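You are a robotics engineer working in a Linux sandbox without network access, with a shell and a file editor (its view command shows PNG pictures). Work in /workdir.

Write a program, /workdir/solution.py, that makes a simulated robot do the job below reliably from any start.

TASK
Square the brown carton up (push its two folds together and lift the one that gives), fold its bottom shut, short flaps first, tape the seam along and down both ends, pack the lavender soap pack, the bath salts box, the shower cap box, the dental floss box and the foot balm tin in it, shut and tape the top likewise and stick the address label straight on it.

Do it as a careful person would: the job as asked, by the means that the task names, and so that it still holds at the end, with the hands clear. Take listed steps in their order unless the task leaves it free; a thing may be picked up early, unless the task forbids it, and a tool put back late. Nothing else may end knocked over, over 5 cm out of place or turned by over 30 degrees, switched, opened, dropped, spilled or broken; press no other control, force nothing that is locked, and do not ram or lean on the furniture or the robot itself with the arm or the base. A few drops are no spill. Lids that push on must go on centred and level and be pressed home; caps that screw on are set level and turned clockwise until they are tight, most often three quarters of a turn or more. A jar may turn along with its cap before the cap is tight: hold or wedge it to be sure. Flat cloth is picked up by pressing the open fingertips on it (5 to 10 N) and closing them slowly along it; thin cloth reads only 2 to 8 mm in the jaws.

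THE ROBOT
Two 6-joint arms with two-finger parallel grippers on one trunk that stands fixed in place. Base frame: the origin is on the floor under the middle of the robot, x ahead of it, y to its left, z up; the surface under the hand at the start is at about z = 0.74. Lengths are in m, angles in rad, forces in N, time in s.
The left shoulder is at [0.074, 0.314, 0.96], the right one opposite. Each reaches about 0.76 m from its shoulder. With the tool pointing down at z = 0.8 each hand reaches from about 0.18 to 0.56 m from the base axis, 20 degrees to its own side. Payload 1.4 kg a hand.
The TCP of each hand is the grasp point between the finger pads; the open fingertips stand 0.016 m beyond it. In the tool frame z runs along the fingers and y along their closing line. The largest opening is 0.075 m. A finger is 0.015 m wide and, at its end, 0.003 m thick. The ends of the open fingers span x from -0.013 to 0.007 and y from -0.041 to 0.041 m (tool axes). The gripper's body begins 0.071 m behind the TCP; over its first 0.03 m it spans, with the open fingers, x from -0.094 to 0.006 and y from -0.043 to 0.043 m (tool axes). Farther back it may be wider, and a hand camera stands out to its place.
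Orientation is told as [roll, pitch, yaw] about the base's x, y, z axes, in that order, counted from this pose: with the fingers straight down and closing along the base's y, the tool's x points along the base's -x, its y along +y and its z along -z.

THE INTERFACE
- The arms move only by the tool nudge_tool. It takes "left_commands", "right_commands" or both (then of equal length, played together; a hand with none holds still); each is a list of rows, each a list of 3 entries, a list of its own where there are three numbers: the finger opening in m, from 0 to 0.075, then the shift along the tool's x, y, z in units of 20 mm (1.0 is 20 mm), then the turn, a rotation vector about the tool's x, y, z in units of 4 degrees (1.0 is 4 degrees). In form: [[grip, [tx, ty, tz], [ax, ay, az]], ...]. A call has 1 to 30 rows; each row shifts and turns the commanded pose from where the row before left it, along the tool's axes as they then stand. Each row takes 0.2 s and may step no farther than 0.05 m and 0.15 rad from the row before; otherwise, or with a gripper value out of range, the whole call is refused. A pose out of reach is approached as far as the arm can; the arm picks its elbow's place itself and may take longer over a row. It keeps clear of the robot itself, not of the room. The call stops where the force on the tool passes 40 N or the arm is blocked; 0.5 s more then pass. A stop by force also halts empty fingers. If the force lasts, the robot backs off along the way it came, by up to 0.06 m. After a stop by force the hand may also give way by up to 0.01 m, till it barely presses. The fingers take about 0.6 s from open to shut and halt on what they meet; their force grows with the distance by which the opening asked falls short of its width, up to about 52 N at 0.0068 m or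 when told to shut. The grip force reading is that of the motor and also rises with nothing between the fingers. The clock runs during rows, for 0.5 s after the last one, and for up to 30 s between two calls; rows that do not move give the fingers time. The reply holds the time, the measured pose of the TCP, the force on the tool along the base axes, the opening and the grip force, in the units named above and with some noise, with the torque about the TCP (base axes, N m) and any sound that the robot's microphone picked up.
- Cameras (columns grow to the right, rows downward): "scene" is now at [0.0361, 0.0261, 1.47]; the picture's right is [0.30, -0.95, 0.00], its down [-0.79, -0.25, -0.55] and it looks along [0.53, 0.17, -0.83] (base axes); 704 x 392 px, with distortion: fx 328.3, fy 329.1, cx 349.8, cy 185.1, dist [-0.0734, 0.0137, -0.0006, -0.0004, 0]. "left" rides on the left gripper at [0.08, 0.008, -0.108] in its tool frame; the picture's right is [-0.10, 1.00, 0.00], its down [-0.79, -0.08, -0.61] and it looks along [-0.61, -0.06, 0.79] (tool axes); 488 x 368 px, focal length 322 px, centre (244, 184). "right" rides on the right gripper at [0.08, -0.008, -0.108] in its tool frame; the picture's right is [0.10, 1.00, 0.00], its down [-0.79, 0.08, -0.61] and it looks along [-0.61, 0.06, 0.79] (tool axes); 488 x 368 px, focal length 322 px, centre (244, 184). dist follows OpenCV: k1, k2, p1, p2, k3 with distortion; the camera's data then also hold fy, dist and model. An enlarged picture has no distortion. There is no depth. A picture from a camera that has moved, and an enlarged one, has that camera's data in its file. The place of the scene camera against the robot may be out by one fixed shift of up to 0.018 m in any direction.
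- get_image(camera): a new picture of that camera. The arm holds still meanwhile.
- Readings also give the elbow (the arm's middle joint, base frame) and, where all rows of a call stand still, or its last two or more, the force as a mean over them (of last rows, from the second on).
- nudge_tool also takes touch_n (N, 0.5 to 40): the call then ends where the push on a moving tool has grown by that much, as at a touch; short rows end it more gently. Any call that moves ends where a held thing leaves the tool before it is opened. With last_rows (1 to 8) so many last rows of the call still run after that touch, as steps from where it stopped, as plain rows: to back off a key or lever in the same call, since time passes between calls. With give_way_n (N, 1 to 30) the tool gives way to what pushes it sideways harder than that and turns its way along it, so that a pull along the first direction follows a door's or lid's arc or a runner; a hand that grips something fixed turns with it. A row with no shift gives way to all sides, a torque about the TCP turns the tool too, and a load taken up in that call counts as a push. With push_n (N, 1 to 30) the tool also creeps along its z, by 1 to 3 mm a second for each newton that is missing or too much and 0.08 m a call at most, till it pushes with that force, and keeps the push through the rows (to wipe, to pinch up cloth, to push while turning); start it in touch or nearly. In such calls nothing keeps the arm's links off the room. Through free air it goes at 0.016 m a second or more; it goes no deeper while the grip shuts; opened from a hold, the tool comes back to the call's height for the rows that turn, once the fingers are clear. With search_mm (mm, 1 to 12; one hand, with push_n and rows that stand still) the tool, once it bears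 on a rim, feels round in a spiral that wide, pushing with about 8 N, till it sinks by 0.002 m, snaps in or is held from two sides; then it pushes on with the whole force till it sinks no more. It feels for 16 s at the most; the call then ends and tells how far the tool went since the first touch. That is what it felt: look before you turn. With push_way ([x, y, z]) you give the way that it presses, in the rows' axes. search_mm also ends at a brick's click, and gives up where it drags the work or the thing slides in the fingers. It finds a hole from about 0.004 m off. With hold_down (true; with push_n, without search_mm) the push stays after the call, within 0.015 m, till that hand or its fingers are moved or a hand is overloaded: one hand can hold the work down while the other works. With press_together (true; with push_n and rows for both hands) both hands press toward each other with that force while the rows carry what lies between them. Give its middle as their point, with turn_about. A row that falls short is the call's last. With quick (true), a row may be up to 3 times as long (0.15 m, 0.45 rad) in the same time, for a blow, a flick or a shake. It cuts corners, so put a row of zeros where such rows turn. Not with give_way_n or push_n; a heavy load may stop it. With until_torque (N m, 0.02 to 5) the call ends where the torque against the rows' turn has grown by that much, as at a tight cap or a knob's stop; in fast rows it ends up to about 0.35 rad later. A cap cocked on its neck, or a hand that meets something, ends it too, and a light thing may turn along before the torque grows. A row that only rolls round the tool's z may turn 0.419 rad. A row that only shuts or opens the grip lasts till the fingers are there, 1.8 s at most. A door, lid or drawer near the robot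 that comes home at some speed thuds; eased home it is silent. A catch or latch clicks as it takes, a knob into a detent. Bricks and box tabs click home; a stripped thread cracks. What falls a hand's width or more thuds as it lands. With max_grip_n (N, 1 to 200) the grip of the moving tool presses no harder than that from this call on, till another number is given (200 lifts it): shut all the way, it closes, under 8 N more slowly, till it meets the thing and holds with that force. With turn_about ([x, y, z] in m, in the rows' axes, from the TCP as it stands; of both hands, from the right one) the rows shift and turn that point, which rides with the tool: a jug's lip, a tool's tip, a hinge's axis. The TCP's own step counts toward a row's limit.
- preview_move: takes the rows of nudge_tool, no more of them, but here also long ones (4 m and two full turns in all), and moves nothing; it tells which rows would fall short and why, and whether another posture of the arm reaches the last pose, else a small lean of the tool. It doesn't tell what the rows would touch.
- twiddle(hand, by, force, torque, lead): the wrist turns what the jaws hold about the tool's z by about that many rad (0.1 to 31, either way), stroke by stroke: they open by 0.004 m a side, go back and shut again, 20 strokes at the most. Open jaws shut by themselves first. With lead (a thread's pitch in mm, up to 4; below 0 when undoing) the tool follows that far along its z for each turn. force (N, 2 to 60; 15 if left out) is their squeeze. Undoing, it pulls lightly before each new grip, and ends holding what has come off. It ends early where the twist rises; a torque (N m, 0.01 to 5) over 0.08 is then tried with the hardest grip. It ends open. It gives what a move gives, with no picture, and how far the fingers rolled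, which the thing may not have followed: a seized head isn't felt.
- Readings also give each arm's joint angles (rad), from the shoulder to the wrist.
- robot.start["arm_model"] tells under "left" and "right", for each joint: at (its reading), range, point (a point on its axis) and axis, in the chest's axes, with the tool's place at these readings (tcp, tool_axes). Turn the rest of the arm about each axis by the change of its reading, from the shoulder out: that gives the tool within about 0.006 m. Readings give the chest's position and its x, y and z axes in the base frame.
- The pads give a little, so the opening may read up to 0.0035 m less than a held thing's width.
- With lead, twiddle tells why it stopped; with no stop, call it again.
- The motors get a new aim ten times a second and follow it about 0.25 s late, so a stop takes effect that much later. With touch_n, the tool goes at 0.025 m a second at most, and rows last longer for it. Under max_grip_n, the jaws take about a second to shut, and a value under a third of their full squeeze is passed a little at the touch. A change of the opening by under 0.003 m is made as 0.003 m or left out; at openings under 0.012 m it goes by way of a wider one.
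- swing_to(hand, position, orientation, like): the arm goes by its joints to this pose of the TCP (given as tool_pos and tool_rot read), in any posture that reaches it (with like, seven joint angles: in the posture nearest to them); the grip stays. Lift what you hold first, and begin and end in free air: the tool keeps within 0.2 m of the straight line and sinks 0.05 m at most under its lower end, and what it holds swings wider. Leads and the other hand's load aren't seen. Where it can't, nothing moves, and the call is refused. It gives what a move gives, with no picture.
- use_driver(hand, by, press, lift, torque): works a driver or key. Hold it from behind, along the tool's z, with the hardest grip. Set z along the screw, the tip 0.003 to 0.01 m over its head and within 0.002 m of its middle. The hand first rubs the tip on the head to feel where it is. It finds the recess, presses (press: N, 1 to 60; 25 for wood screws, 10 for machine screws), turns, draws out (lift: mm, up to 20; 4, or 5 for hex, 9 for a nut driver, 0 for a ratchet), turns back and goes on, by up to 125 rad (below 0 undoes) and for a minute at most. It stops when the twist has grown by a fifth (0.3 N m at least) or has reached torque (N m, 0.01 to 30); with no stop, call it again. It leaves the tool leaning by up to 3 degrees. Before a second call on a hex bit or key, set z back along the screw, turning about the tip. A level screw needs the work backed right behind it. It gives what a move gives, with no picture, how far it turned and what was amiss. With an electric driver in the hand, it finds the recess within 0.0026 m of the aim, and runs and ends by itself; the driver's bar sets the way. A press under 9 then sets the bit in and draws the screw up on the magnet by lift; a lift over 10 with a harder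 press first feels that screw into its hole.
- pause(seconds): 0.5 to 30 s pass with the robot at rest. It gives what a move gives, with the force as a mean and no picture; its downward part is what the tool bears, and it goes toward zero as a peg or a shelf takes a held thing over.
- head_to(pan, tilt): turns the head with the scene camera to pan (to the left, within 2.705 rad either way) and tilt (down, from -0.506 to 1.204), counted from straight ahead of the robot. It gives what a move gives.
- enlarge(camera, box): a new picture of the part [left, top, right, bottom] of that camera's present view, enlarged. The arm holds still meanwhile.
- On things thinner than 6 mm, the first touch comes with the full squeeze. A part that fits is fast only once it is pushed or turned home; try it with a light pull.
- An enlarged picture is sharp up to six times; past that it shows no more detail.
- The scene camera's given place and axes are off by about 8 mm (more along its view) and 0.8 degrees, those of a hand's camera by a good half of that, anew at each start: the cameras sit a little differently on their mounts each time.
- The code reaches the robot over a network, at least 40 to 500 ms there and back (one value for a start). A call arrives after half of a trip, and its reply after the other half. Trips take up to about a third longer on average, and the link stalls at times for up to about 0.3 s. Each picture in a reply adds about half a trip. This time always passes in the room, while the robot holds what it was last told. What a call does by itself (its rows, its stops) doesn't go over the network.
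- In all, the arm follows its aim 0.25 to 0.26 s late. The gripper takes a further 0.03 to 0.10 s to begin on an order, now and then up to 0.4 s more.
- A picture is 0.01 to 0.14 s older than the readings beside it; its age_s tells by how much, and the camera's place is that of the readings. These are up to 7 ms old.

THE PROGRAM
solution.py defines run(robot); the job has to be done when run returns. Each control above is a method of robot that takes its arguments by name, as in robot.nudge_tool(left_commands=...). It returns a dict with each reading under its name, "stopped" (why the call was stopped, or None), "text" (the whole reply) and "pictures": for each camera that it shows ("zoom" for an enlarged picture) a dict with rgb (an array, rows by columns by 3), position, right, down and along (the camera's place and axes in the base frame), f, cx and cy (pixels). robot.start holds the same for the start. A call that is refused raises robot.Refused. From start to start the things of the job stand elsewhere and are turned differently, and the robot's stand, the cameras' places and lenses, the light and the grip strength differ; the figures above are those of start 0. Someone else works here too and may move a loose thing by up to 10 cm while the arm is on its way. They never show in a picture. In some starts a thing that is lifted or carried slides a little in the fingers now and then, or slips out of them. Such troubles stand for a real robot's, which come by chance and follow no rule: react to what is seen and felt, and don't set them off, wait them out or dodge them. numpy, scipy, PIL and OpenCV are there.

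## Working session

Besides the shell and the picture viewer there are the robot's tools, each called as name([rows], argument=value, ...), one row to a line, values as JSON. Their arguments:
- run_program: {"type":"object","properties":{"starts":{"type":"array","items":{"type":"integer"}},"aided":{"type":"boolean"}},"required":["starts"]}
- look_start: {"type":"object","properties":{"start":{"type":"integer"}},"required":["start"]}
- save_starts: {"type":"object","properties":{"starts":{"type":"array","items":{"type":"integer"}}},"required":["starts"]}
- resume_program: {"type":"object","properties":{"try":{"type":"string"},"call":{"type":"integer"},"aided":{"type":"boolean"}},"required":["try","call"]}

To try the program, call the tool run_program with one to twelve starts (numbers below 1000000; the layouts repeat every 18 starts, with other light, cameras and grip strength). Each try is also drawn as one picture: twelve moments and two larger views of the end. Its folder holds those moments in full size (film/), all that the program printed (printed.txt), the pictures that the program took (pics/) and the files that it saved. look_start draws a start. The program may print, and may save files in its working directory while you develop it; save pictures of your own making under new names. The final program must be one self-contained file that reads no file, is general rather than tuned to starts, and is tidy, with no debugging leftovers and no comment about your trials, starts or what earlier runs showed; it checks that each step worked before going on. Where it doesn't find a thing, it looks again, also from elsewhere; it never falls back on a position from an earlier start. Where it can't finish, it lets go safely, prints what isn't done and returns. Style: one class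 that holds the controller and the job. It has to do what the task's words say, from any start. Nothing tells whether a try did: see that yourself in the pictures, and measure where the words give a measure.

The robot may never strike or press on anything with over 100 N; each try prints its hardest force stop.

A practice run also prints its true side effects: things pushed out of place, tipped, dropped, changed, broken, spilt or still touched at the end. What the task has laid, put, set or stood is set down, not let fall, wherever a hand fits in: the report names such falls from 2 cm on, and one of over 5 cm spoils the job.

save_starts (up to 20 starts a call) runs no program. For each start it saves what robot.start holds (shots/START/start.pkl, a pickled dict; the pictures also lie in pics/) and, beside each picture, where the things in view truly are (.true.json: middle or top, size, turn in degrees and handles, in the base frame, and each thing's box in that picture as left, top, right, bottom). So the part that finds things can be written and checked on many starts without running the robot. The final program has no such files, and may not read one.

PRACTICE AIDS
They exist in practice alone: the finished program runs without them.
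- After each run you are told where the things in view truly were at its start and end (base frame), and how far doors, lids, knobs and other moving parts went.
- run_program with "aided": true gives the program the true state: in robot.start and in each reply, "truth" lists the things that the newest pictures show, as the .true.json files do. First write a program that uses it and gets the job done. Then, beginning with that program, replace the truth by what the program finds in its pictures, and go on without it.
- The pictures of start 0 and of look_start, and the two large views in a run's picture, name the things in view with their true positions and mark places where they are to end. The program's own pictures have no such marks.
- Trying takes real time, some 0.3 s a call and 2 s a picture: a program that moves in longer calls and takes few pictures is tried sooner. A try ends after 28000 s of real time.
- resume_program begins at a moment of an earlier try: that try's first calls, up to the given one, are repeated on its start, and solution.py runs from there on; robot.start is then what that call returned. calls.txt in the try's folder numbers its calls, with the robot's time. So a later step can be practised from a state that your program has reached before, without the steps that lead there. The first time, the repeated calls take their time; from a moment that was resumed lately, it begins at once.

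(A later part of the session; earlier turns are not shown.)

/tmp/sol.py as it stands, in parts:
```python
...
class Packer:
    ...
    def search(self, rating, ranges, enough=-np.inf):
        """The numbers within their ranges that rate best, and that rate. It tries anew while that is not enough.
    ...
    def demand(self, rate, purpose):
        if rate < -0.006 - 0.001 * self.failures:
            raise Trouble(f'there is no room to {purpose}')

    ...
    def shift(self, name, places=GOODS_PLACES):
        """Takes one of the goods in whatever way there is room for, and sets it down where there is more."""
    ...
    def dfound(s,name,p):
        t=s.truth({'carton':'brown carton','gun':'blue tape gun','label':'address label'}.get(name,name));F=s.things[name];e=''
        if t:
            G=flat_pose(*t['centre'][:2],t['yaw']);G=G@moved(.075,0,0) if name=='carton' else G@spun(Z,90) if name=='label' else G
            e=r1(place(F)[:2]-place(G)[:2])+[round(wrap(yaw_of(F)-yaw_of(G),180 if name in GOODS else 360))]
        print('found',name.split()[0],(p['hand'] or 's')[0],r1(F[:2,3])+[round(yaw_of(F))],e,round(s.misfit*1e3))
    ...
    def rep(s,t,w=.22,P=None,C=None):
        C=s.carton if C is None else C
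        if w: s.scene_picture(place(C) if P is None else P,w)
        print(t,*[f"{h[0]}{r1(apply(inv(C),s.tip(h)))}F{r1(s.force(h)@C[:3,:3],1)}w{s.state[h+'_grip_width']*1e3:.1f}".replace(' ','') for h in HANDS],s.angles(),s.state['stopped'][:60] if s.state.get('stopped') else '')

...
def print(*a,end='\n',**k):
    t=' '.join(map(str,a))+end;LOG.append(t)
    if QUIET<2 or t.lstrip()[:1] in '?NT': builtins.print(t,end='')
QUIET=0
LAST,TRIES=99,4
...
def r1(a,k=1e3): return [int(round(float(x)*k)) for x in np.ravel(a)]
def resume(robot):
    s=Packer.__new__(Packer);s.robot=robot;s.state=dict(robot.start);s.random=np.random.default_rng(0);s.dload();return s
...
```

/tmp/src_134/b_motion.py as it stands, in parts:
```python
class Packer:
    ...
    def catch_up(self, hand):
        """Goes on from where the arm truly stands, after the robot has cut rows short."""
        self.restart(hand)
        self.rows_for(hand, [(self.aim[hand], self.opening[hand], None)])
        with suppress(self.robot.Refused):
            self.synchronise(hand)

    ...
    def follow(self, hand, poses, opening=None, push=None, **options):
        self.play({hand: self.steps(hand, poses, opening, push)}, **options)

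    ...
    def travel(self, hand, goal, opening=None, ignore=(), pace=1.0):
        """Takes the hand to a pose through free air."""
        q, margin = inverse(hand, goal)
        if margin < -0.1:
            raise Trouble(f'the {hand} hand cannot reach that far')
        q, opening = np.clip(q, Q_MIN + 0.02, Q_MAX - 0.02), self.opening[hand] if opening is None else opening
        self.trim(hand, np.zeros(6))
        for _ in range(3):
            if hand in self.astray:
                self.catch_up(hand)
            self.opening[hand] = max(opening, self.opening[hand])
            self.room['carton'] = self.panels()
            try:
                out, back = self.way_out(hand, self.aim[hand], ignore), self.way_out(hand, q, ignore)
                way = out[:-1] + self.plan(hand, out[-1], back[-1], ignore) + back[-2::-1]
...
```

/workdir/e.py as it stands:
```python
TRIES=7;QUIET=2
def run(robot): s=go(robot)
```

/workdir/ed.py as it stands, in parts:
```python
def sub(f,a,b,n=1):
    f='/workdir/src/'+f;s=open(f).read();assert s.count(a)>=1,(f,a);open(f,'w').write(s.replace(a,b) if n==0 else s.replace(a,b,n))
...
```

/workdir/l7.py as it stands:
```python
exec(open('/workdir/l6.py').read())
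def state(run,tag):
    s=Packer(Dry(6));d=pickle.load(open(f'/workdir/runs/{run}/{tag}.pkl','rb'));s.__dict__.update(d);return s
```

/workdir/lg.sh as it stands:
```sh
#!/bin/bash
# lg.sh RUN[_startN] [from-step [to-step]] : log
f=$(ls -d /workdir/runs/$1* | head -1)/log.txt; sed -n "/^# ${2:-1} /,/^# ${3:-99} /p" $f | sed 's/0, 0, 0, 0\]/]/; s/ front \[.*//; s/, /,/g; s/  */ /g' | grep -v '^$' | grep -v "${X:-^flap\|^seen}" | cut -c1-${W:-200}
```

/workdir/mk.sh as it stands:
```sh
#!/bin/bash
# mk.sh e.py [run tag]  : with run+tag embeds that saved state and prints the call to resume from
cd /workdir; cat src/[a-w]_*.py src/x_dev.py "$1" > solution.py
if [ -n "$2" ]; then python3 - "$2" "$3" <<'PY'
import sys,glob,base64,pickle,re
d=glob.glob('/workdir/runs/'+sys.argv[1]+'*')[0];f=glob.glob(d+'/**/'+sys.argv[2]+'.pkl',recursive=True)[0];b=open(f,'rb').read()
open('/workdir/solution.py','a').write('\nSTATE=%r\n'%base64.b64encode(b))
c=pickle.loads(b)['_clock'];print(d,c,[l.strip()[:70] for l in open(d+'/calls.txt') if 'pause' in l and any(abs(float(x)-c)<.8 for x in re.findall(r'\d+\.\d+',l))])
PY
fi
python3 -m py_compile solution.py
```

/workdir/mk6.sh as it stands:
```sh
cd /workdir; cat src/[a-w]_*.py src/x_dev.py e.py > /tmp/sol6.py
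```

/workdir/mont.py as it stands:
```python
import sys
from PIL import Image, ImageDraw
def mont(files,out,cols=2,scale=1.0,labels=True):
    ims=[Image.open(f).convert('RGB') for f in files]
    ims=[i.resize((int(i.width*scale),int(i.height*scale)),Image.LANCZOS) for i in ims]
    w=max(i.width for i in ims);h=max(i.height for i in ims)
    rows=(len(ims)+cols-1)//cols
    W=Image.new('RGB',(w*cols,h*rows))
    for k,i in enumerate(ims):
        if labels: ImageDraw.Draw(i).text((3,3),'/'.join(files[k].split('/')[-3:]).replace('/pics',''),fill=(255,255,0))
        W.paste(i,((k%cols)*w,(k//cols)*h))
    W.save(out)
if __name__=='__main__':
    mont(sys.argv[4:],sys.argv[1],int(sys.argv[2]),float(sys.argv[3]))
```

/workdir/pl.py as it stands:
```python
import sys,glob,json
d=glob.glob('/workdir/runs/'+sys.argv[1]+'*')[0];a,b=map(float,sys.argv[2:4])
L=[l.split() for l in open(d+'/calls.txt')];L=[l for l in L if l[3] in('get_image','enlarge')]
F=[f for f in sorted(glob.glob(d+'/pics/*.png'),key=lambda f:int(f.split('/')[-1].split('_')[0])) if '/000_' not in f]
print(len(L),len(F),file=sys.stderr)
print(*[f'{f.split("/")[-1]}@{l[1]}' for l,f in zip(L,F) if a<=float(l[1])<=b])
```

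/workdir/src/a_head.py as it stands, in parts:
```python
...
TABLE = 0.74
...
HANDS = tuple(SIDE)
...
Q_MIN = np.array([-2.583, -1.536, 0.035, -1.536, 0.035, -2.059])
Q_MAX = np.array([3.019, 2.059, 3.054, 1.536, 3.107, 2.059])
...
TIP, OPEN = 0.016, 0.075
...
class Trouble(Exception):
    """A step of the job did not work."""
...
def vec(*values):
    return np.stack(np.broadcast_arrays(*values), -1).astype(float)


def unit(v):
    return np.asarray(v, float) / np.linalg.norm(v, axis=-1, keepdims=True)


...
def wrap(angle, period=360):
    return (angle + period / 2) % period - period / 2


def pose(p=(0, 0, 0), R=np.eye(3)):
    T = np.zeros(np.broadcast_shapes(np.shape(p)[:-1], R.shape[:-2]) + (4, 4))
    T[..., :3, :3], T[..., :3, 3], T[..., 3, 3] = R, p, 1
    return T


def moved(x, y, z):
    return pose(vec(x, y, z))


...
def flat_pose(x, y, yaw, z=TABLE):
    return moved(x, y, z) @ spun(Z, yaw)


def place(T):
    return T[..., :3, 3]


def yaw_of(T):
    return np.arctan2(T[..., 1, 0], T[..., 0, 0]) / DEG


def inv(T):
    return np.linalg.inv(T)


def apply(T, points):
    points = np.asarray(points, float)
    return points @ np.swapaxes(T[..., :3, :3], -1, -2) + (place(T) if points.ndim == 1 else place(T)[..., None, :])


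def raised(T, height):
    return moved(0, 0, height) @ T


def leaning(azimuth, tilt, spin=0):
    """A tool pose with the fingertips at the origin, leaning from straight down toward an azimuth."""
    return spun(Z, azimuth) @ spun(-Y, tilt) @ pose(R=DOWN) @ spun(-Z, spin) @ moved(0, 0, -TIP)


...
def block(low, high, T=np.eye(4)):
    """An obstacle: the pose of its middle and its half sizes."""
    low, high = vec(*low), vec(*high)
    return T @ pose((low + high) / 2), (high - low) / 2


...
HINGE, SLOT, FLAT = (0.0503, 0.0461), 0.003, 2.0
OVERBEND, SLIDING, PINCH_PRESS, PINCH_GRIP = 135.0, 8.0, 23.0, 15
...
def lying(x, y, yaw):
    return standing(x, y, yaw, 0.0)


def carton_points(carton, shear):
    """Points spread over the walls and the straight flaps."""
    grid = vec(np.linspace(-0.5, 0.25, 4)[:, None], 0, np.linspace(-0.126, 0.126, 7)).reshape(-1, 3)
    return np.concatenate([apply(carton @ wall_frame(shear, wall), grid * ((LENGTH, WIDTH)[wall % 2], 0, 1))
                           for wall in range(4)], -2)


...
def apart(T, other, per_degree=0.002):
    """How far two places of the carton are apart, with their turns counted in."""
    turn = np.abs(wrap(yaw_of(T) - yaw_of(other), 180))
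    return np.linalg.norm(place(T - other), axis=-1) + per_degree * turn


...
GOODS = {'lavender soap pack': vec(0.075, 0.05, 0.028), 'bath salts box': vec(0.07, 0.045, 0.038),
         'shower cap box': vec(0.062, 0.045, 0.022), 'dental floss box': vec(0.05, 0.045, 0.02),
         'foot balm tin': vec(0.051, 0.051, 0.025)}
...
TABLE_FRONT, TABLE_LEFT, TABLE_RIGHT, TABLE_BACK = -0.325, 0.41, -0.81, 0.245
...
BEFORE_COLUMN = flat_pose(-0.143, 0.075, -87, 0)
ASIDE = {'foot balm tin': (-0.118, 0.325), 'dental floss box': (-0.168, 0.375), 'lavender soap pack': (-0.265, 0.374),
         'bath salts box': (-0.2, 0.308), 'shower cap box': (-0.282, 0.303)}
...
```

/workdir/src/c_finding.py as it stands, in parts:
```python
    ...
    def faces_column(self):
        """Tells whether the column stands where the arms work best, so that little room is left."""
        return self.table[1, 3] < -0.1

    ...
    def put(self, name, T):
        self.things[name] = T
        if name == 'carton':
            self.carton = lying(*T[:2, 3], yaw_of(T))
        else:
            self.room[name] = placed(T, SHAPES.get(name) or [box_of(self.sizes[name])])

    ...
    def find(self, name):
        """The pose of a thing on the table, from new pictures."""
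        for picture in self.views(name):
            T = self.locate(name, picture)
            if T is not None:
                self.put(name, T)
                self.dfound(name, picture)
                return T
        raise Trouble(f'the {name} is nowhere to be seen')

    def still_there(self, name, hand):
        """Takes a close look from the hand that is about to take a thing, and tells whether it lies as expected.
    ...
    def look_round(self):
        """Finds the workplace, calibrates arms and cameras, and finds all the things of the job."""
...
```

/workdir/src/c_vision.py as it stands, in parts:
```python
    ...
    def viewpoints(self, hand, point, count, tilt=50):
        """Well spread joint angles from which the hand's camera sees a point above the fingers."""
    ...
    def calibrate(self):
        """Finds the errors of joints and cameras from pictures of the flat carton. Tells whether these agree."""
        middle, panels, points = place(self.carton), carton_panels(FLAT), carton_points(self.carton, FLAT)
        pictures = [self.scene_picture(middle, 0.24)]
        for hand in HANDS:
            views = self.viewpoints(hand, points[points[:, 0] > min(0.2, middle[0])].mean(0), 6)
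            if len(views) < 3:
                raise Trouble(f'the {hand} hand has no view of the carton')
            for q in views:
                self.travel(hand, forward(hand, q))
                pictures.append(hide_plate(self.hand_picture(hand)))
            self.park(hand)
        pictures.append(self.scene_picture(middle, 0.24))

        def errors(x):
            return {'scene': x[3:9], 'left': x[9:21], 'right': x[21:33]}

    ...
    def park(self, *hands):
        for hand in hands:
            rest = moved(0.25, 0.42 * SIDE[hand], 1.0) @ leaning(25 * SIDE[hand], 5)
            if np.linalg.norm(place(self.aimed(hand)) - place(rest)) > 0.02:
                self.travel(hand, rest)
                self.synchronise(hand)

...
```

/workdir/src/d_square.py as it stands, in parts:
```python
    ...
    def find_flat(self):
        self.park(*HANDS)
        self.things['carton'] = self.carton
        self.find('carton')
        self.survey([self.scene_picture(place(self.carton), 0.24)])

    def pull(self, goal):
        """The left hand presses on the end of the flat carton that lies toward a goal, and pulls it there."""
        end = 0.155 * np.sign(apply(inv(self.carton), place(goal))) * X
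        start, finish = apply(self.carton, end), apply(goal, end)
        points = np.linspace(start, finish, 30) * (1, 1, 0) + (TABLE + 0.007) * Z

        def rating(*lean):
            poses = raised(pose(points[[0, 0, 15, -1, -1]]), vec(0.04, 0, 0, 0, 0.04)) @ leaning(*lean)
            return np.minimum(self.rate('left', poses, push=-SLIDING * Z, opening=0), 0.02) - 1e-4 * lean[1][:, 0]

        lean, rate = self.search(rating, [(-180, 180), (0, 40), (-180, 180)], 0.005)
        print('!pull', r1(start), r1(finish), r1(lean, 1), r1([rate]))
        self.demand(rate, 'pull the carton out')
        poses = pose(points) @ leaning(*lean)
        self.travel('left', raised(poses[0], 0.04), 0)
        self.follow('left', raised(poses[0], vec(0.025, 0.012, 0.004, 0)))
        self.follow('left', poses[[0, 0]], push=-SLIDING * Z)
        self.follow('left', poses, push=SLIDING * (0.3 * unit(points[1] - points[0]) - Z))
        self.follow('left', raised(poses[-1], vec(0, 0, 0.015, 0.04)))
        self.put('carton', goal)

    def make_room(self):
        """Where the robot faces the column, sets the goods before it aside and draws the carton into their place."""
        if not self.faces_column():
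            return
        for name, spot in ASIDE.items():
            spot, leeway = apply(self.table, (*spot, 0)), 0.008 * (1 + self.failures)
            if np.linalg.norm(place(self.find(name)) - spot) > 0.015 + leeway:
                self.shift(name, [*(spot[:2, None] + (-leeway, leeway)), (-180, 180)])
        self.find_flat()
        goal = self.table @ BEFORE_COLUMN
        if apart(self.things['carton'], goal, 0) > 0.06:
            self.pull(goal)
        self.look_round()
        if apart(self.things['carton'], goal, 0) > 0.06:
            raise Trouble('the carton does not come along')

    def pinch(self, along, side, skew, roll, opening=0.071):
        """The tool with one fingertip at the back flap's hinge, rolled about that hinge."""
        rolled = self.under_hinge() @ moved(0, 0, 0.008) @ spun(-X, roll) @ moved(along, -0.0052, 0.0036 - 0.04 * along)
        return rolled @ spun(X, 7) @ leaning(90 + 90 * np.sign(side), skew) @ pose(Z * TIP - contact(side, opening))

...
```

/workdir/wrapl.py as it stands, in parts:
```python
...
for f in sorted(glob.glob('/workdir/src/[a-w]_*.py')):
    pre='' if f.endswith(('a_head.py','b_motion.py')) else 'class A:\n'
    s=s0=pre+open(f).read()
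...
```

```bash
cd /workdir && sed -n 136,156p src/c_vision.py; cat > /tmp/p.py <<'EOF'
exec(open('/workdir/l7.py').read())
s=state('139_start114','s1');s.errors={k:v*0 for k,v in s.errors.items()}
s.room['unknown']=[block((TABLE_FRONT, -1, 0), (1, TABLE_LEFT, 0.08), s.table)]
s.put('carton',flat_pose(.154,-.306,-141))
P=carton_points(s.carton,FLAT)
for t in (0.2,0.24,0.28):
    p=P[P[:,0]>t].mean(0);print(t,r1(p),[[len(s.viewpoints(h,p,60)) for _ in range(3)] for h in HANDS])
for p in ((.29,-.3,.74),(.29,-.24,.74),(.27,-.22,.74)): print(p,[[len(s.viewpoints(h,vec(*p),60)) for _ in range(3)] for h in HANDS])
EOF
./mk6.sh; python3 /tmp/p.py; for s in 60; do W=200 X='^seen\|^!ripple' ./lg.sh 139_start$s 9 10 | head -30;  W=230 X='^seen\|^!ripple\|^\[ ' ./lg.sh 139_start$s 17 18 | head -60; done
```

```text
            self.carton = before
            raise Trouble('the carton has been moved')
        return picture

    # ---------------------------------------------------------------- calibration

    def looking(self, hand, point, azimuth, tilt, spin, distance):
        """The tool pose from which the hand's camera sees a point above the fingers, looking in a given way."""
        camera = pose(point) @ leaning(azimuth, tilt, spin) @ moved(0, 0, TIP - distance) @ spun(X, -14)
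        return camera @ inv(self.mounts[hand])

    def viewpoints(self, hand, point, count, tilt=50):
        """Well spread joint angles from which the hand's camera sees a point above the fingers."""
        draw = self.random.uniform((-130, 0, 0, 0.34), (130, tilt, 360, 0.44), (600, 4)).T
        q, margin = inverse(hand, self.looking(hand, point, *draw))
        q = q[margin > 0.15]
        q = q[self.clearance(hand, q, more=self.panels()) > 0.05]
        chosen = [self.aim[hand]]
        while len(chosen) <= min(count, len(q)):
            chosen.append(q[np.linalg.norm((q[:, None] - chosen) * vec(2, 2, 2, 1, 1, 0.6), axis=2).min(1).argmax()])
        return sorted(chosen[1:], key=lambda one: one[5])
0.2 [265, -272, 745] [[12, 13, 19], [11, 13, 13]]
0.24 [292, -275, 745] [[10, 9, 9], [31, 21, 29]]
0.28 [316, -286, 744] [[16, 9, 11], [34, 50, 47]]
(0.29, -0.3, 0.74) [[4, 7, 2], [35, 40, 34]]
(0.29, -0.24, 0.74) [[21, 20, 21], [39, 37, 45]]
(0.27, -0.22, 0.74) [[23, 23, 18], [31, 24, 19]]
# 9 packing the lavender soap pack t=993 cpu=150
!here [ 154.949 28.627 -57.65 -172.254 3.159 -177.049] [10]
!survey [332,-82,792] [31,92] [-2,0,-1,9,90,90,90,90] [101]
spread l[122,2,85]F[-6,0,1]w0.0 r[-132,-2,89]F[4,0,2]w0.0 C[388,-145,792]y-148t90 LTF=-20.5 RTF=-24.3 
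spread l[75,0,142]F[0,-1,-1]w0.0 r[-77,-1,146]F[0,0,0]w0.0 C[390,-143,792]y-148t90 LTF=-8.1 RTF=-9.6 
!survey [335,-82,792] [31,92] [-1,-8,-1,-10,90,90,90,90] [99]
!survey [335,-82,792] [31,92] [-1,-9,-1,-10,90,90,90,90] [99]
!here [0.758] [8]
found lavender s [523,191,-46] [-8,-5,-1] 18
!pack lavender soap pack [-49.67 0.6 13.57 -1.68 17.18 -10. -0.04 -0.04 -0.86 -0.92] [-3]
!shift lavender soap pack [ 48.86 0.51 22.12 0.52 0. -57.36] [3]
found lavender l [522,194,-47] [-9,-2,-2] 27
found lavender r [525,3,-56] [-6,-5,0] 17
!pack lavender soap pack [-11.12 0.41 28.99 -0.03 17.99 -0.76 0. -0.05 -1.49 -0.22] [10]
!cmdgap [-47,250,142] travel 1016
?said left hand out of reach,approached as far as the arm can: row 17 (row 17: the arm would meet the other arm; sh travel:1016 take:2284 pack:2779
~ [-19,7,10,-1,14,-14]?desync left [-96,83,91,-7,97,-85]
!cmdgap [-47,250,142] travel 1016
?said left hand out of reach,approached as far as the arm can: row 6 (row 6: the arm would meet the other arm; shor travel:1016 take:2284 pack:2779
MOVED bath salts box [-2,-11,0,-13,0] travel:1016 take:2284 pack:2779
~ [-19,8,7,-2,2,-5]?desync left [-95,91,64,-16,17,-33]
!cmdgap [-47,250,142] travel 1016
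?said left hand out of reach,approached as far as the arm can: row 12 (row 12: the arm would meet the other arm; sh travel:1016 take:2284 pack:2779
MOVED bath salts box [6,0,0,-2,0] travel:1016 take:2284 pack:2779
~ [-18,6,14,7,-28,11]?desync left [-92,66,125,73,-198,64]
? step 9 the left arm does not follow its command pack:2779 take:2284 travel:1027
!cmdgap [-47,250,142] grip 843
!cmdgap [-62,250,142] let_go 2924
MOVED bath salts box [0,3,0,-5,0] let_go:2924
!survey [335,-82,792] [31,92] [-1,-8,-1,-10,90,90,90,90] [99]
# 17 taping the top t=1636 cpu=247
!here [ 92.642 92.111 0.044 86.905 38. 37.565 -0.073 20. -0.082 24.654 21.146 115.01 ] [-71]
!there [ 0.373 -0.279 114.516 103.998 74.017 -0.006 82.078 23.812 37.499 -0.066 36.847 -0.07 -27.006 52.269 41.847] [-5]
!drag 18 [8,7] left 2 [-0.08 -1. 50.29] [340,-218,95] [373,-279,115] [0]
!glance left [3,0,0] [-2,0,2,0] [15,93]
flap l[80,47,87]F[0,1,0]w2.7 r[-322,42,204]F[0,0,-3]w23.6 BTF=41.4 C[418,-112,792]y-96t90 FTF=45.3 LTF=86.7 RTF=87 
!survey [337,-217,792] [95,89] [45,84,41,88,90,90,90,90] [100]
!survey [337,-217,792] [95,89] [45,84,40,88,90,90,90,90] [100]
!here [ 91.668 72.261 0.034 75.126 26.515 22. -0.059 23.995 -0.082 -4.94 46.474 134.655] [-47]
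!there [ 0.379 -0.283 117.742 88.1 84.935 0.04 86.743 31.055 38. -0.049 44.171 -0.082 -46.723 48.088 155.406] [-4]
!drag 4 [5] left 2 [-0.08 -1. 37.57] [377,-282,1557] [3]
!glance left [4,1,1] [1,0,2,0] [12,95]
flap l[82,49,85]F[-1,1,0]w2.6 r[-194,108,204]F[0,0,-3]w23.6 BTF=39.2 C[428,-207,792]y-84t90 FTF=45.3 LTF=86.5 RTF=87 
!survey [370,-282,792] [116,89] [44,84,39,86,90,90,90,90] [98]
!survey [370,-282,792] [116,89] [45,84,40,86,90,90,90,90] [97]
!here [ 91.748 87.584 0.009 84.184 22.828 38. -0.075 31.271 -0.076 -46.247 34.896 180.596] [-6]
!there [ 0.378 -0.282 117.034 90.464 84.214 -0.009 80.55 32.132 37.636 -0.08 38.341 -0.08 -43.408 52.343 151.533] [-3]
found gun r [-52,-571,-37] [-22,5,-1] 17
!cmdgap [231,-15,77] travel 1016
!glance left [3,-3,4] [-2,0,-2,0] [18,95]
!survey [370,-281,792] [116,89] [90,84,90,86,90,90,90,90] [96]
shut l[85,6,48]F[2,1,18]w34.7 r[-55,538,33]F[-1,0,-1]w21.9 C[454,-244,792]y-63t90 
!open [(17838,0),(15970,1)]
~ [0,0,0,0,0,-10]?desync left [0,1,-4,1,0,-57]
!cmdgap [79,10,127] travel 1016
~ [0,0,0,-1,0,-10]?desync left [2,-1,2,-7,0,-58]
!cmdgap [85,10,127] travel 1016
~ [0,-1,1,-1,0,-10]?desync left [-1,-7,10,-9,-2,-58]
!cmdgap [89,10,142] roll 2439
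? step 17 the left arm does not follow its command tape:2573 run_tape:2610 travel:1027
!cmdgap [151,10,181] grip 843
!survey [370,-281,792] [116,89] [90,84,90,86,90,90,90,90] [90]
!survey [370,-281,792] [116,89] [90,84,90,86,90,90,90,90] [90]
found gun s [-54,-573,-38] 14
!here [ 91.91 84.734 -0.007 85.189 23.073 38. -0.07 32.308 -0.078 -50.022 40.114 164.986] [-7]
!there [ 0.38 -0.282 118.231 95.553 75.286 0.033 68.075 32.812 37.845 -0.069 43.493 -0.076 -48.363 51.342 159.394] [-5]
!slide [ 0.38 -0.28 1.9 -0. -0. 0.09 0.01 162.79 26.66 102.06 -0.09 0.05 -26.46 1.97 -165.44] [11]
!survey [370,-282,792] [116,89] [90,84,90,86,90,90,90,90] [90]
!survey [370,-282,792] [116,89] [90,84,90,86,90,90,90,90] [90]
!here [ 92.134 91.728 0.045 89.341 22.845 38. -0.079 31.946 -0.077 -47.942 34.862 173.813] [-7]
!there [ 0.378 -0.282 117.132 93.622 97.89 0.042 74.068 25.114 38. -0.05 41.784 -0.08 -44.219 42.58 170.904] [-4]
found gun r [-55,-571,-37] [-22,5,-1] 18
!glance left [4,-3,3] [] [8,95]
!survey [370,-282,792] [116,89] [90,84,90,86,90,90,90,90] [84]
shut l[114,8,44]F[5,1,21]w34.7 r[-53,540,34]F[-1,0,-2]w21.9 C[455,-244,792]y-63t90 
!survey [371,-282,792] [116,89] [90,84,90,86,90,90,90,90] [90]
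!taped [17,18,18,18,19,20,21,21,22,23,22,22,22,23,23,23,23,24,24,23,24]
!tail [20,21,21,21,21,20,20,20,10,10,10,10,10,10,10,10]
# 18 laying the label on t=2102 cpu=349
```

```bash
cd /workdir && cat > /tmp/p.py <<'EOF'
from ed import sub
sub('c_finding.py','''                self.dfound(name, picture)
                return T
''','''                self.dfound(name, picture)
                if picture['hand']:
                    self.park(picture['hand'])
                return T
''')
sub('c_vision.py','points[:, 0] > min(0.2, middle[0])','points[:, 0] > 0.22')
sub('b_motion.py','''        q, opening = np.clip(q, Q_MIN + 0.02, Q_MAX - 0.02), self.opening[hand] if opening is None else opening
''','''        q = np.clip(q, Q_MIN + 0.02 + self.errors[hand][:6].clip(0), Q_MAX - 0.02 + self.errors[hand][:6].clip(None, 0))
        opening = self.opening[hand] if opening is None else opening
''')
EOF
PYTHONPATH=. python3 /tmp/p.py; grep -n "^def inverse" -A32 src/a_head.py; cat > e_t.py <<'EOF'
TRIES=7;QUIET=0
def run(robot):
    s=resume(robot)
    for h in HANDS: s.opening[h]=s.state[h+'_grip_width'];s.catch_up(h)
    for n in GOODS: s.find(n)
    s.find_flat()
    goal=s.table@BEFORE_COLUMN
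    end = 0.155 * np.sign(apply(inv(s.carton), place(goal))) * X
    start, finish = apply(s.carton, end), apply(goal, end)
    points = np.linspace(start, finish, 30) * (1, 1, 0) + (TABLE + 0.007) * Z
    poses = pose(points) @ leaning(-88,13,-31)
    s.travel('left', raised(poses[0], 0.04), 0)
    s.follow('left', raised(poses[0], vec(0.025, 0.012, 0.004, 0)))
    s.follow('left', poses[[0, 0]], push=-SLIDING * Z)
    for part in np.split(poses,10):
        s.follow('left', part, push=SLIDING * (0.3 * unit(points[1] - points[0]) - Z))
        s.rep('p',0.3,P=vec(.38,-.18,.74),C=s.table)
EOF
./mk.sh e_t.py 139_start6 s1
```

```text
165:def inverse(hand, T):
166-    """Joint angles for tool poses (..., 4, 4) and their least margin to a limit (below 0: out of reach)."""
167-    side, R = SIDE[hand], T[..., :3, :3]
168-    d = T[..., :3, 3] - R @ WRIST_TO_TCP - vec(0.06, 0.3 * side, 0.96)
169-    azimuth = np.arctan2(d[..., 1], d[..., 0])
170-    out = np.cos(azimuth)[..., None] * X + np.sin(azimuth)[..., None] * Y
171-    across = np.cross(Z, out)
172-    back = -R[..., 2]
173-    pitch = np.arctan2((back * out).sum(-1), back[..., 2])
174-    yaw = -np.arcsin(np.clip((back * across).sum(-1), -1, 1))
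175-    roll = np.arctan2(-(R[..., 0] * across).sum(-1), (R[..., 1] * across).sum(-1))
176-    r = np.hypot(d[..., 0], d[..., 1]) - 0.02 + WRIST_DROP * np.sin(pitch)
177-    z = d[..., 2] + WRIST_DROP * np.cos(pitch)
178-    cosine = (r * r + z * z - UPPER_ARM ** 2 - FOREARM ** 2) / (2 * UPPER_ARM * FOREARM)
179-    bend = np.arccos(np.clip(cosine, -1, 1))
180-    q1 = np.arctan2(r, z) - np.arctan2(FOREARM * np.sin(bend), UPPER_ARM + FOREARM * np.cos(bend))
181-    q2 = bend + FOREARM_BEND
182-    wrist = wrap(pitch - q1 - q2 + np.pi, 2 * np.pi)
183-    q = np.stack([-side * azimuth, q1, q2, wrist, np.pi / 2 + side * yaw, side * roll], -1)
184-    margin = np.minimum(np.minimum(q - Q_MIN, Q_MAX - q).min(-1), bend - 0.25)
185-    return q, margin - np.maximum(np.abs(cosine) - 1, 0)
186-
187-
188-def bend_for(hand, q, push):
189-    """How far the joints give under a push: a force, then its place on the tool, then a moment."""
190-    if push is None:
191-        return 0
192-    points, axes, tcp, R = chain(hand, q)
193-    size = push.shape[-1]
194-    at = tcp + (R @ (Z * TIP if size == 3 else push[..., 3:6])[..., None])[..., 0]
195-    torques = (np.cross(axes, at[..., None, :] - points) * push[..., None, :3]).sum(-1)
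196-    return (torques + ((axes * push[..., None, 6:]).sum(-1) if size == 9 else 0)) / STIFFNESS
197-
/workdir/runs/139_start60 70.9 ['49 70.9 s pause']
```

resume_program(try="139_start6", call=117, aided=true)

```text
start 6: the program crashed; ended at 213 s after 15 calls; force stops 0; side effects: none; picture: runs/140_start6/film.png
truly, at the start (base frame, m): lavender soap pack middle [0.339, -0.041, 0.754], turned 102.0 degrees; brown carton inside top [0.209, -0.213, 0.818], turned -140.0 degrees; bath salts box middle [0.385, -0.117, 0.759], turned -140.0 degrees; shower cap box middle [0.449, -0.18, 0.751], turned -132.0 degrees; dental floss box middle [0.518, -0.11, 0.75], turned 18.0 degrees; foot balm tin middle [0.419, 0.04, 0.752], turned -81.0 degrees; address label middle [0.251, -0.619, 0.815], turned -135.0 degrees; brown carton left top flap middle [0.32, -0.289, 0.748], turned to 0.0 degrees (shut 90.0, open 0.0); brown carton left wall middle [0.265, -0.224, 0.748], turned to 2.0 degrees (shut 90.0, open 0.0); brown carton front top flap middle [0.295, -0.315, 0.742], turned to 0.0 degrees (shut 90.0, open 0.0); brown carton left bottom flap middle [0.21, -0.159, 0.748], turned to 0.0 degrees (shut 90.0, open 0.0); brown carton back top flap middle [0.181, -0.412, 0.751], turned to 0.0 degrees (shut 90.0, open 0.0); brown carton front bottom flap middle [0.18, -0.179, 0.742], turned to 0.0 degrees (shut 90.0, open 0.0); brown carton back wall middle [0.124, -0.344, 0.751], turned to 178.0 degrees (shut 90.0, open 0.0); label feeder middle [0.269, -0.637, 0.777], turned -135.0 degrees
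truly, at the end (base frame, m): lavender soap pack middle [0.531, 0.2, 0.754], turned 136.0 degrees; brown carton inside top [0.209, -0.213, 0.818], turned -140.0 degrees; bath salts box middle [0.531, 0.113, 0.759], turned -92.0 degrees; shower cap box middle [0.472, 0.163, 0.751], turned -45.0 degrees; dental floss box middle [0.602, 0.135, 0.75], turned 22.0 degrees; foot balm tin middle [0.604, 0.078, 0.752], turned 15.0 degrees; address label middle [0.251, -0.619, 0.815], turned -135.0 degrees; brown carton back top flap middle [0.181, -0.412, 0.751], turned to 0.0 degrees (shut 90.0, open 0.0); brown carton front top flap middle [0.295, -0.315, 0.742], turned to 0.0 degrees (shut 90.0, open 0.0); brown carton left top flap middle [0.32, -0.289, 0.748], turned to 0.0 degrees (shut 90.0, open 0.0); brown carton back wall middle [0.124, -0.344, 0.751], turned to 178.0 degrees (shut 90.0, open 0.0); label feeder middle [0.269, -0.637, 0.777], turned -135.0 degrees; brown carton left wall middle [0.265, -0.224, 0.748], turned to 2.0 degrees (shut 90.0, open 0.0); brown carton front bottom flap middle [0.18, -0.179, 0.742], turned to 0.0 degrees (shut 90.0, open 0.0); brown carton left bottom flap middle [0.21, -0.159, 0.748], turned to 0.0 degrees (shut 90.0, open 0.0); blue tape gun middle [-0.026, -0.576, 0.769], turned -35.0 degrees
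truly, parts that move: brown carton left top flap turns from 90 (shut) to 0 (open) degrees: 0 at the start, 0 to 0 on the way, 0 at the end; brown carton left wall turns from 90 (shut) to 0 (open) degrees: 2 at the start, 2 to 2 on the way, 2 at the end; brown carton front top flap turns from 90 (shut) to 0 (open) degrees: 0 at the start, 0 to 0 on the way, 0 at the end; brown carton left bottom flap turns from 90 (shut) to 0 (open) degrees: 0 at the start, 0 to 0 on the way, 0 at the end; brown carton back top flap turns from 90 (shut) to 0 (open) degrees: 0 at the start, 0 to 0 on the way, 0 at the end; brown carton front bottom flap turns from 90 (shut) to 0 (open) degrees: 0 at the start, 0 to 0 on the way, 0 at the end; brown carton back wall turns from 90 (shut) to 0 (open) degrees: 178 at the start, 178 to 178 on the way, 178 at the end
found lavender s [515, 187, -43] [-16, -13, 1] 21
found bath s [516, 100, -92] [-15, -13, 0] 15
found shower s [457, 150, -44] [-15, -13, 1] 30
found dental s [588, 122, 24] [-14, -13, 2] 60
found foot s [589, 65, 135] [-15, -13, -60] 18
found carton s [161, -313, -140]  19
!survey [168, -312, 746] [-139, 2] [0, 0, 0, 0, 0, 0, 0, 0] [100] front [224, -263, 742]
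Traceback (most recent call last):
  File "solution.py", line 3072, in run
    s.travel('left', raised(poses[0], 0.04), 0)
    ~~~~~~~~^^^^^^^^^^^^^^^^^^^^^^^^^^^^^^^^^^^
  File "solution.py", line 997, in travel
    raise Trouble(f'the {hand} hand cannot reach that far')
<run_path>.Trouble: the left hand cannot reach that far
```

```bash
cd /workdir && sed -i "s#d=glob.glob('/workdir/runs/'+sys.argv\[1\]+'\*')\[0\]#d=sorted(glob.glob('/workdir/runs/'+sys.argv[1]+'*'))[0]#" mk.sh pl.py && sed -i 's/    poses = pose(points) @ leaning(-88,13,-31)/    lean,rate=s.search(lambda *lean:np.minimum(s.rate("left",raised(pose(points[[0, 0, 15, -1, -1]]), vec(0.04, 0, 0, 0, 0.04)) @ leaning(*lean), push=-SLIDING * Z, opening=0), 0.02) - 1e-4 * lean[1][:, 0],[(-180, 180), (0, 40), (-180, 180)]);print(lean,rate);poses=pose(points)@leaning(*lean)/' e_t.py && ./mk.sh e_t.py 139_start6 s1
```

```text
/workdir/runs/139_start6 69.6 ['49 69.6 s pause']
```

resume_program(try="139_start6", call=117, aided=true)

```text
start 6: the program ran to its end; ended at 236 s after 36 calls; force stops 0; side effects: pc carton left is still touched; picture: runs/141_start6/film.png
truly, at the start (base frame, m): lavender soap pack middle [0.339, -0.041, 0.754], turned 102.0 degrees; brown carton inside top [0.209, -0.213, 0.818], turned -140.0 degrees; bath salts box middle [0.385, -0.117, 0.759], turned -140.0 degrees; shower cap box middle [0.449, -0.18, 0.751], turned -132.0 degrees; dental floss box middle [0.518, -0.11, 0.75], turned 18.0 degrees; foot balm tin middle [0.419, 0.04, 0.752], turned -81.0 degrees; address label middle [0.251, -0.619, 0.815], turned -135.0 degrees; brown carton left top flap middle [0.32, -0.289, 0.748], turned to 0.0 degrees (shut 90.0, open 0.0);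 brown carton left wall middle [0.265, -0.224, 0.748], turned to 2.0 degrees (shut 90.0, open 0.0); brown carton front top flap middle [0.295, -0.315, 0.742], turned to 0.0 degrees (shut 90.0, open 0.0); brown carton left bottom flap middle [0.21, -0.159, 0.748], turned to 0.0 degrees (shut 90.0, open 0.0); brown carton back top flap middle [0.181, -0.412, 0.751], turned to 0.0 degrees (shut 90.0, open 0.0); brown carton front bottom flap middle [0.18, -0.179, 0.742], turned to 0.0 degrees (shut 90.0, open 0.0); brown carton back wall middle [0.124, -0.344, 0.751], turned to 178.0 degrees (shut 90.0, open 0.0); label feeder middle [0.269, -0.637, 0.777], turned -135.0 degrees
truly, at the end (base frame, m): lavender soap pack middle [0.531, 0.2, 0.754], turned 136.0 degrees; brown carton inside top [0.421, 0.058, 0.818], turned -174.0 degrees; bath salts box middle [0.545, 0.117, 0.759], turned -84.0 degrees; shower cap box middle [0.471, 0.183, 0.751], turned -38.0 degrees; dental floss box middle [0.602, 0.135, 0.75], turned 22.0 degrees; foot balm tin middle [0.604, 0.078, 0.752], turned 15.0 degrees; address label middle [0.251, -0.619, 0.815], turned -135.0 degrees; brown carton left wall middle [0.461, 0.017, 0.748], turned to 2.0 degrees (shut 90.0, open 0.0); brown carton left bottom flap middle [0.452, 0.101, 0.748], turned to -0.0 degrees (shut 90.0, open 0.0); brown carton left top flap middle [0.47, -0.067, 0.748], turned to 0.0 degrees (shut 90.0, open 0.0); brown carton front bottom flap middle [0.417, 0.102, 0.742], turned to 0.0 degrees (shut 90.0, open 0.0); brown carton front top flap middle [0.436, -0.075, 0.742], turned to 0.0 degrees (shut 90.0, open 0.0); brown carton back wall middle [0.277, -0.003, 0.751], turned to 178.0 degrees (shut 90.0, open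 0.0); brown carton back bottom flap middle [0.268, 0.086, 0.751], turned to 0.0 degrees (shut 90.0, open 0.0); brown carton back top flap middle [0.287, -0.091, 0.751], turned to 0.0 degrees (shut 90.0, open 0.0); label feeder middle [0.269, -0.637, 0.777], turned -135.0 degrees
truly, parts that move: brown carton left top flap turns from 90 (shut) to 0 (open) degrees: 0 at the start, 0 to 0 on the way, 0 at the end; brown carton left wall turns from 90 (shut) to 0 (open) degrees: 2 at the start, 2 to 2 on the way, 2 at the end; brown carton front top flap turns from 90 (shut) to 0 (open) degrees: 0 at the start, 0 to 0 on the way, 0 at the end; brown carton left bottom flap turns from 90 (shut) to 0 (open) degrees: 0 at the start, 0 to 0 on the way, -0 at the end; brown carton back top flap turns from 90 (shut) to 0 (open) degrees: 0 at the start, 0 to 0 on the way, 0 at the end; brown carton front bottom flap turns from 90 (shut) to 0 (open) degrees: 0 at the start, 0 to 0 on the way, 0 at the end; brown carton back wall turns from 90 (shut) to 0 (open) degrees: 178 at the start, 178 to 178 on the way, 178 at the end; brown carton back bottom flap turns from 90 (shut) to 0 (open) degrees: 0 at the start, 0 to 0 on the way, 0 at the end
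found lavender s [519, 202, -43] [-12, 2, 1] 23
found bath s [519, 114, -94] [-12, 1, -2] 17
found shower s [460, 165, -43] [-12, 2, 2] 28
found dental s [591, 136, -156] [-11, 1, 2] 58
found foot s [591, 79, 105] [-13, 1, -90] 19
found carton s [161, -297, -140]  20
!survey [167, -294, 746] [-140, 2] [0, 0, 0, 0, 0, 0, 0, 0] [100] front [224, -246, 742]
[-102.7355   12.5342  -30.7902] 0.01874658232848912
MOVED lavender soap pack [192, 241, 0, 34, 0] travel:1017
MOVED bath salts box [146, 230, 0, 48, 0] travel:1017
MOVED shower cap box [23, 343, 0, 87, 0] travel:1017
MOVED dental floss box [84, 245, 0, 4, 0] travel:1017
MOVED foot balm tin [185, 38, 0, 96, 0] travel:1017
~ [0, 1, -3, 0, 0, 0]p l[-153,-72,7]F[-1,-4,9]w0.8 r[-18,-267,264]F[0,0,0]w74.9  
p l[-153,-32,6]F[0,-3,8]w0.8 r[-18,-267,264]F[0,0,0]w74.9  
p l[-155,3,6]F[0,-3,7]w0.4 r[-18,-267,264]F[0,0,0]w74.9  
p l[-152,33,5]F[0,-3,8]w0.8 r[-18,-267,264]F[0,0,0]w74.9  
p l[-153,67,4]F[0,-3,6]w0.4 r[-18,-267,264]F[0,0,0]w74.9  
p l[-156,97,3]F[0,-3,6]w0.4 r[-18,-267,264]F[0,0,0]w74.9  
p l[-156,134,2]F[0,-2,6]w0.4 r[-18,-267,264]F[0,0,0]w74.9  
p l[-156,167,2]F[0,-2,6]w0.4 r[-18,-267,264]F[0,0,0]w74.9  
p l[-157,197,2]F[0,-2,7]w0.4 r[-18,-267,264]F[0,0,0]w74.9  
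MOVED bath salts box [14, 4, 0, 8, 0] 
MOVED shower cap box [-1, 20, 0, 7, 0] 
p l[-158,226,2]F[-1,-3,8]w0.8 r[-18,-266,264]F[0,0,0]w74.9
```

```bash
cd /workdir && python3 mont.py v/a.png 3 0.6 $(ls runs/141_start6/pics/*zoom.png | sort | tail -10 | head -9)
```

```text
(no output)
```

View /workdir/v/a.png

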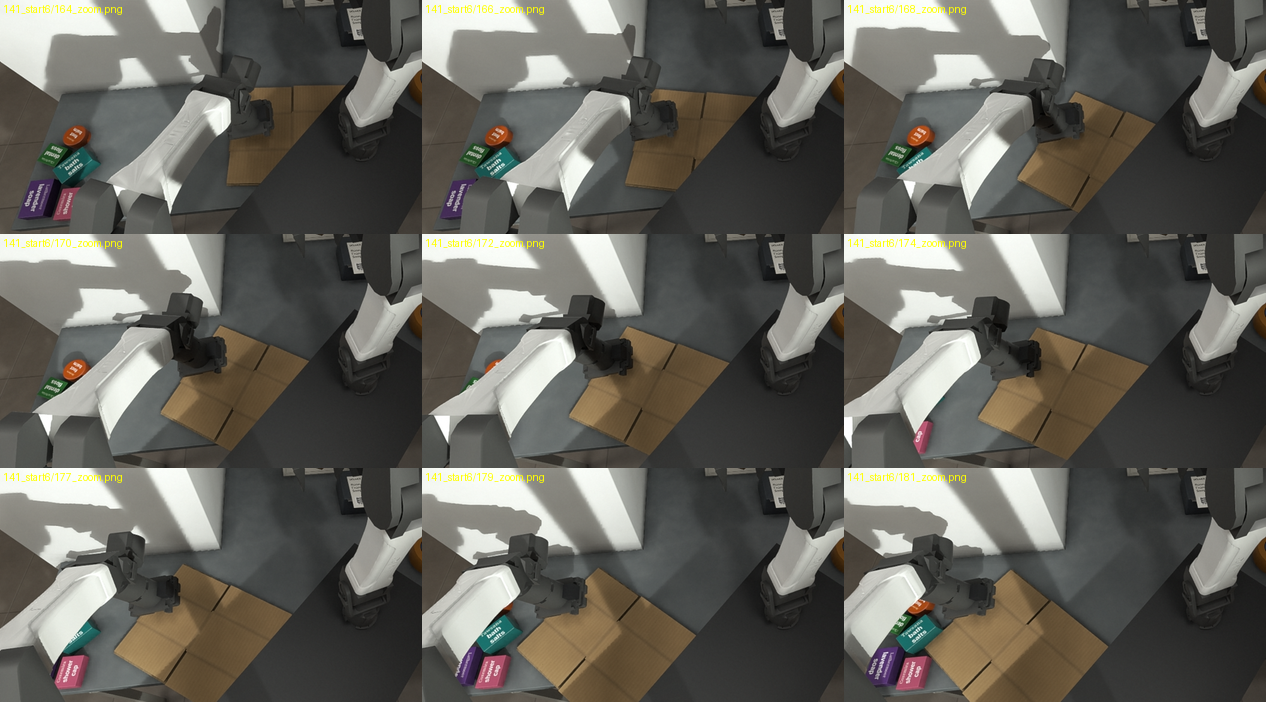

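```bash
cd /workdir && cat > /tmp/p.py <<'EOF'
import re
f='/workdir/src/d_square.py';s=open(f).read()
a=s.index('    def pull(self, goal):');b=s.index('    def pinch(self')
s=s[:a]+'''    def pull(self, goal):
        """Presses both left fingertips on the flat carton's left end, and takes it part of the way to a goal."""
        now = vec(*self.carton[:2, 3], yaw_of(self.carton))
        change = wrap(vec(*goal[:2, 3], yaw_of(goal)) - now, 180)
        change[:2] *= min(1, 0.12 / np.hypot(*change[:2]))
        ends = flat_pose(*np.linspace(now, now + change, 16).T) @ moved(0.15 * np.sign(self.carton[1, 0]), 0, 0.007)

        def rating(azimuth, tilt):
            poses = raised(ends[[0, 0, 8, -1, -1]], vec(0.04, 0, 0, 0, 0.04)) @ leaning(azimuth, tilt)
            room = self.rate('left', poses, push=-SLIDING * Z, opening=OPEN)
            return np.minimum(room, 0.02) - 1e-4 * np.abs(tilt[:, 0])

        lean, rate = self.search(rating, [(-180, 180), (-40, 40)], 0.005)
        print('!pull', r1(now[:2]), r1(change[:2]), r1([change[2], *lean], 1), r1([rate]))
        self.demand(rate, 'pull the carton out')
        poses = ends @ leaning(*lean)
        self.travel('left', raised(poses[0], 0.04), OPEN)
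        self.follow('left', raised(poses[0], vec(0.025, 0.012, 0.004, 0)))
        self.follow('left', poses[[0, 0]], push=-SLIDING * Z)
        self.follow('left', poses, push=SLIDING * (0.4 * unit(place(ends[1] - ends[0])) - Z))
        self.follow('left', raised(poses[-1], vec(0, 0, 0.015, 0.04)))
        self.carton = lying(*(now + change))

    def make_room(self):
        """Where the robot faces the column, sets the goods before it aside and draws the carton into their place."""
        if not self.faces_column():
            return
        for name, spot in ASIDE.items():
            spot, leeway = apply(self.table, (*spot, 0)), 0.008 * (1 + self.failures)
            if all(np.linalg.norm(place(look(name)) - spot) > 0.015 + leeway for look in (self.things.get, self.find)):
                self.shift(name, [*(spot[:2, None] + (-leeway, leeway)), (-180, 180)])
        for _ in range(7):
            self.find_flat()
            if apart(self.carton, self.table @ BEFORE_COLUMN) < 0.03 + 0.01 * self.failures:
                return self.look_round()
            self.pull(self.table @ BEFORE_COLUMN)
        raise Trouble('the carton does not come along')

'''+s[b:]
open(f,'w').write(s)
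EOF
python3 /tmp/p.py; cat > e_t.py <<'EOF'
TRIES=7;QUIET=0;LAST=1
def run(robot):
    s=resume(robot)
    for h in HANDS: s.opening[h]=s.state[h+'_grip_width'];s.catch_up(h)
    s.make_room()
EOF
./mk.sh e_t.py 139_start6 s1
```

```text
/workdir/runs/139_start6 69.6 ['49 69.6 s pause']
```

resume_program(try="139_start6", call=117, aided=true)

```text
start 6: the program ran to its end; ended at 386 s after 107 calls; force stops 0; side effects: none; picture: runs/142_start6/film.png
truly, at the start (base frame, m): lavender soap pack middle [0.339, -0.041, 0.754], turned 102.0 degrees; brown carton inside top [0.209, -0.213, 0.818], turned -140.0 degrees; bath salts box middle [0.385, -0.117, 0.759], turned -140.0 degrees; shower cap box middle [0.449, -0.18, 0.751], turned -132.0 degrees; dental floss box middle [0.518, -0.11, 0.75], turned 18.0 degrees; foot balm tin middle [0.419, 0.04, 0.752], turned -81.0 degrees; address label middle [0.251, -0.619, 0.815], turned -135.0 degrees; brown carton left top flap middle [0.32, -0.289, 0.748], turned to 0.0 degrees (shut 90.0, open 0.0); brown carton left wall middle [0.265, -0.224, 0.748], turned to 2.0 degrees (shut 90.0, open 0.0); brown carton front top flap middle [0.295, -0.315, 0.742], turned to 0.0 degrees (shut 90.0, open 0.0); brown carton left bottom flap middle [0.21, -0.159, 0.748], turned to 0.0 degrees (shut 90.0, open 0.0); brown carton back top flap middle [0.181, -0.412, 0.751], turned to 0.0 degrees (shut 90.0, open 0.0); brown carton front bottom flap middle [0.18, -0.179, 0.742], turned to 0.0 degrees (shut 90.0, open 0.0); brown carton back wall middle [0.124, -0.344, 0.751], turned to 178.0 degrees (shut 90.0, open 0.0); label feeder middle [0.269, -0.637, 0.777], turned -135.0 degrees
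truly, at the end (base frame, m): lavender soap pack middle [0.531, 0.2, 0.754], turned 136.0 degrees; brown carton inside top [0.432, 0.001, 0.818], turned -138.0 degrees; bath salts box middle [0.532, 0.113, 0.759], turned -91.0 degrees; shower cap box middle [0.472, 0.163, 0.751], turned -45.0 degrees; dental floss box middle [0.602, 0.135, 0.75], turned 22.0 degrees; foot balm tin middle [0.604, 0.078, 0.752], turned 15.0 degrees; address label middle [0.251, -0.619, 0.815], turned -135.0 degrees; label feeder middle [0.269, -0.637, 0.777], turned -135.0 degrees; brown carton right top flap middle [0.379, -0.218, 0.744], turned to -0.0 degrees (shut 90.0, open 0.0); brown carton back top flap middle [0.408, -0.198, 0.751], turned to 0.0 degrees (shut 90.0, open 0.0); brown carton back wall middle [0.349, -0.131, 0.751], turned to 178.0 degrees (shut 90.0, open 0.0); blue tape gun middle [-0.026, -0.576, 0.769], turned -35.0 degrees; brown carton back bottom flap middle [0.29, -0.065, 0.751], turned to 0.0 degrees (shut 90.0, open 0.0); carton leaflet middle [0.43, -0.784, 0.873], turned -135.0 degrees
truly, parts that move: brown carton left top flap turns from 90 (shut) to 0 (open) degrees: 0 at the start, 0 to 0 on the way, 0 at the end; brown carton left wall turns from 90 (shut) to 0 (open) degrees: 2 at the start, 2 to 2 on the way, 2 at the end; brown carton front top flap turns from 90 (shut) to 0 (open) degrees: 0 at the start, 0 to 0 on the way, 0 at the end; brown carton left bottom flap turns from 90 (shut) to 0 (open) degrees: 0 at the start, 0 to 0 on the way, 0 at the end; brown carton back top flap turns from 90 (shut) to 0 (open) degrees: 0 at the start, 0 to 0 on the way, 0 at the end; brown carton front bottom flap turns from 90 (shut) to 0 (open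) degrees: 0 at the start, 0 to 0 on the way, 0 at the end; brown carton back wall turns from 90 (shut) to 0 (open) degrees: 178 at the start, 178 to 178 on the way, 178 at the end; brown carton back bottom flap turns from 90 (shut) to 0 (open) degrees: 0 at the start, 0 to 0 on the way, 0 at the end
found foot s [591, 79, 90] [-13, 1, 75] 19
found dental s [591, 136, -156] [-11, 1, 2] 59
found lavender s [519, 202, -43] [-12, 2, 1] 23
found bath s [519, 114, 87] [-12, 1, -1] 18
found shower s [461, 165, 136] [-11, 2, 1] 28
found carton s [161, -297, -140]  20
!survey [167, -294, 746] [-140, 2] [0, 0, 0, 0, 0, 0, 0, 0] [100] front [224, -246, 742]
!pull [167, -294] [91, 78] [7, -173, -12] [19]
MOVED lavender soap pack [192, 241, 0, 34, 0] travel:1017 pull:1556 make_room:1575
MOVED bath salts box [146, 230, 0, 48, 0] travel:1017 pull:1556 make_room:1575
MOVED shower cap box [23, 343, 0, 87, 0] travel:1017 pull:1556 make_room:1575
MOVED dental floss box [84, 245, 0, 4, 0] travel:1017 pull:1556 make_room:1575
MOVED foot balm tin [185, 38, 0, 96, 0] travel:1017 pull:1556 make_room:1575
found carton s [223, -220, -139] [-19, -3, 1] 18
!survey [228, -216, 746] [-140, 2] [0, 0, 0, 0, 0, 0, 0, 0] [101] front [285, -168, 742]
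!pull [228, -216] [98, 69] [7, -180, 0] [20]
found carton s [291, -144, -140]  15
!survey [295, -143, 746] [-140, 2] [0, 0, 0, 0, 0, 0, 0, 0] [100] front [353, -95, 742]
!pull [295, -143] [109, 51] [8, -10, 0] [20]
found carton s [378, -87, -139]  15
!survey [382, -86, 746] [-139, 2] [0, 0, 0, 0, 0, 0, 0, 0] [99] front [439, -37, 742]
!pull [382, -86] [22, -6] [7, -3, -3] [20]
found carton s [384, -80, -139]  15
!survey [388, -79, 746] [-139, 2] [0, 0, 0, 0, 0, 0, 0, 0] [99] front [444, -30, 742]
!pull [388, -79] [16, -13] [7, -3, -12] [19]
found carton s [389, -82, -138]  16
!survey [392, -81, 746] [-138, 2] [0, 0, 0, 0, 0, 0, 0, 0] [99] front [448, -31, 742]
!room [451, -247] [-45, 86]
found carton s [389, -82, -138]  16
!cal [100, 89, 100, 98, 98, 100, 102, 96, 99, 100, 98, 99, 100, 100] [394, -86] -139.1 [-4, 0, -7, -1, 1, -22, 1, 0, 16, 8, -15, -65, 7, -2, -4, 3, 2, 2, -31, -7, 29, 38, -20, -42, -1, 1, -4, 0, -1, -1]
!room [451, -254] [-46, 89]
found gun s [-42, -573, -37] [-16, 3, -2] 23
found label r [231, -623, -44] [-20, -4, 1] 21
found lavender s [523, 195, -44] [-8, -5, 0] 24
found bath s [524, 109, 87] [-8, -4, -2] 25
found shower s [464, 159, -46] [-8, -4, -1] 9
found dental s [594, 129, -157] [-8, -6, 1] 59
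found foot s [595, 72, 60] [-9, -6, 45] 25
```

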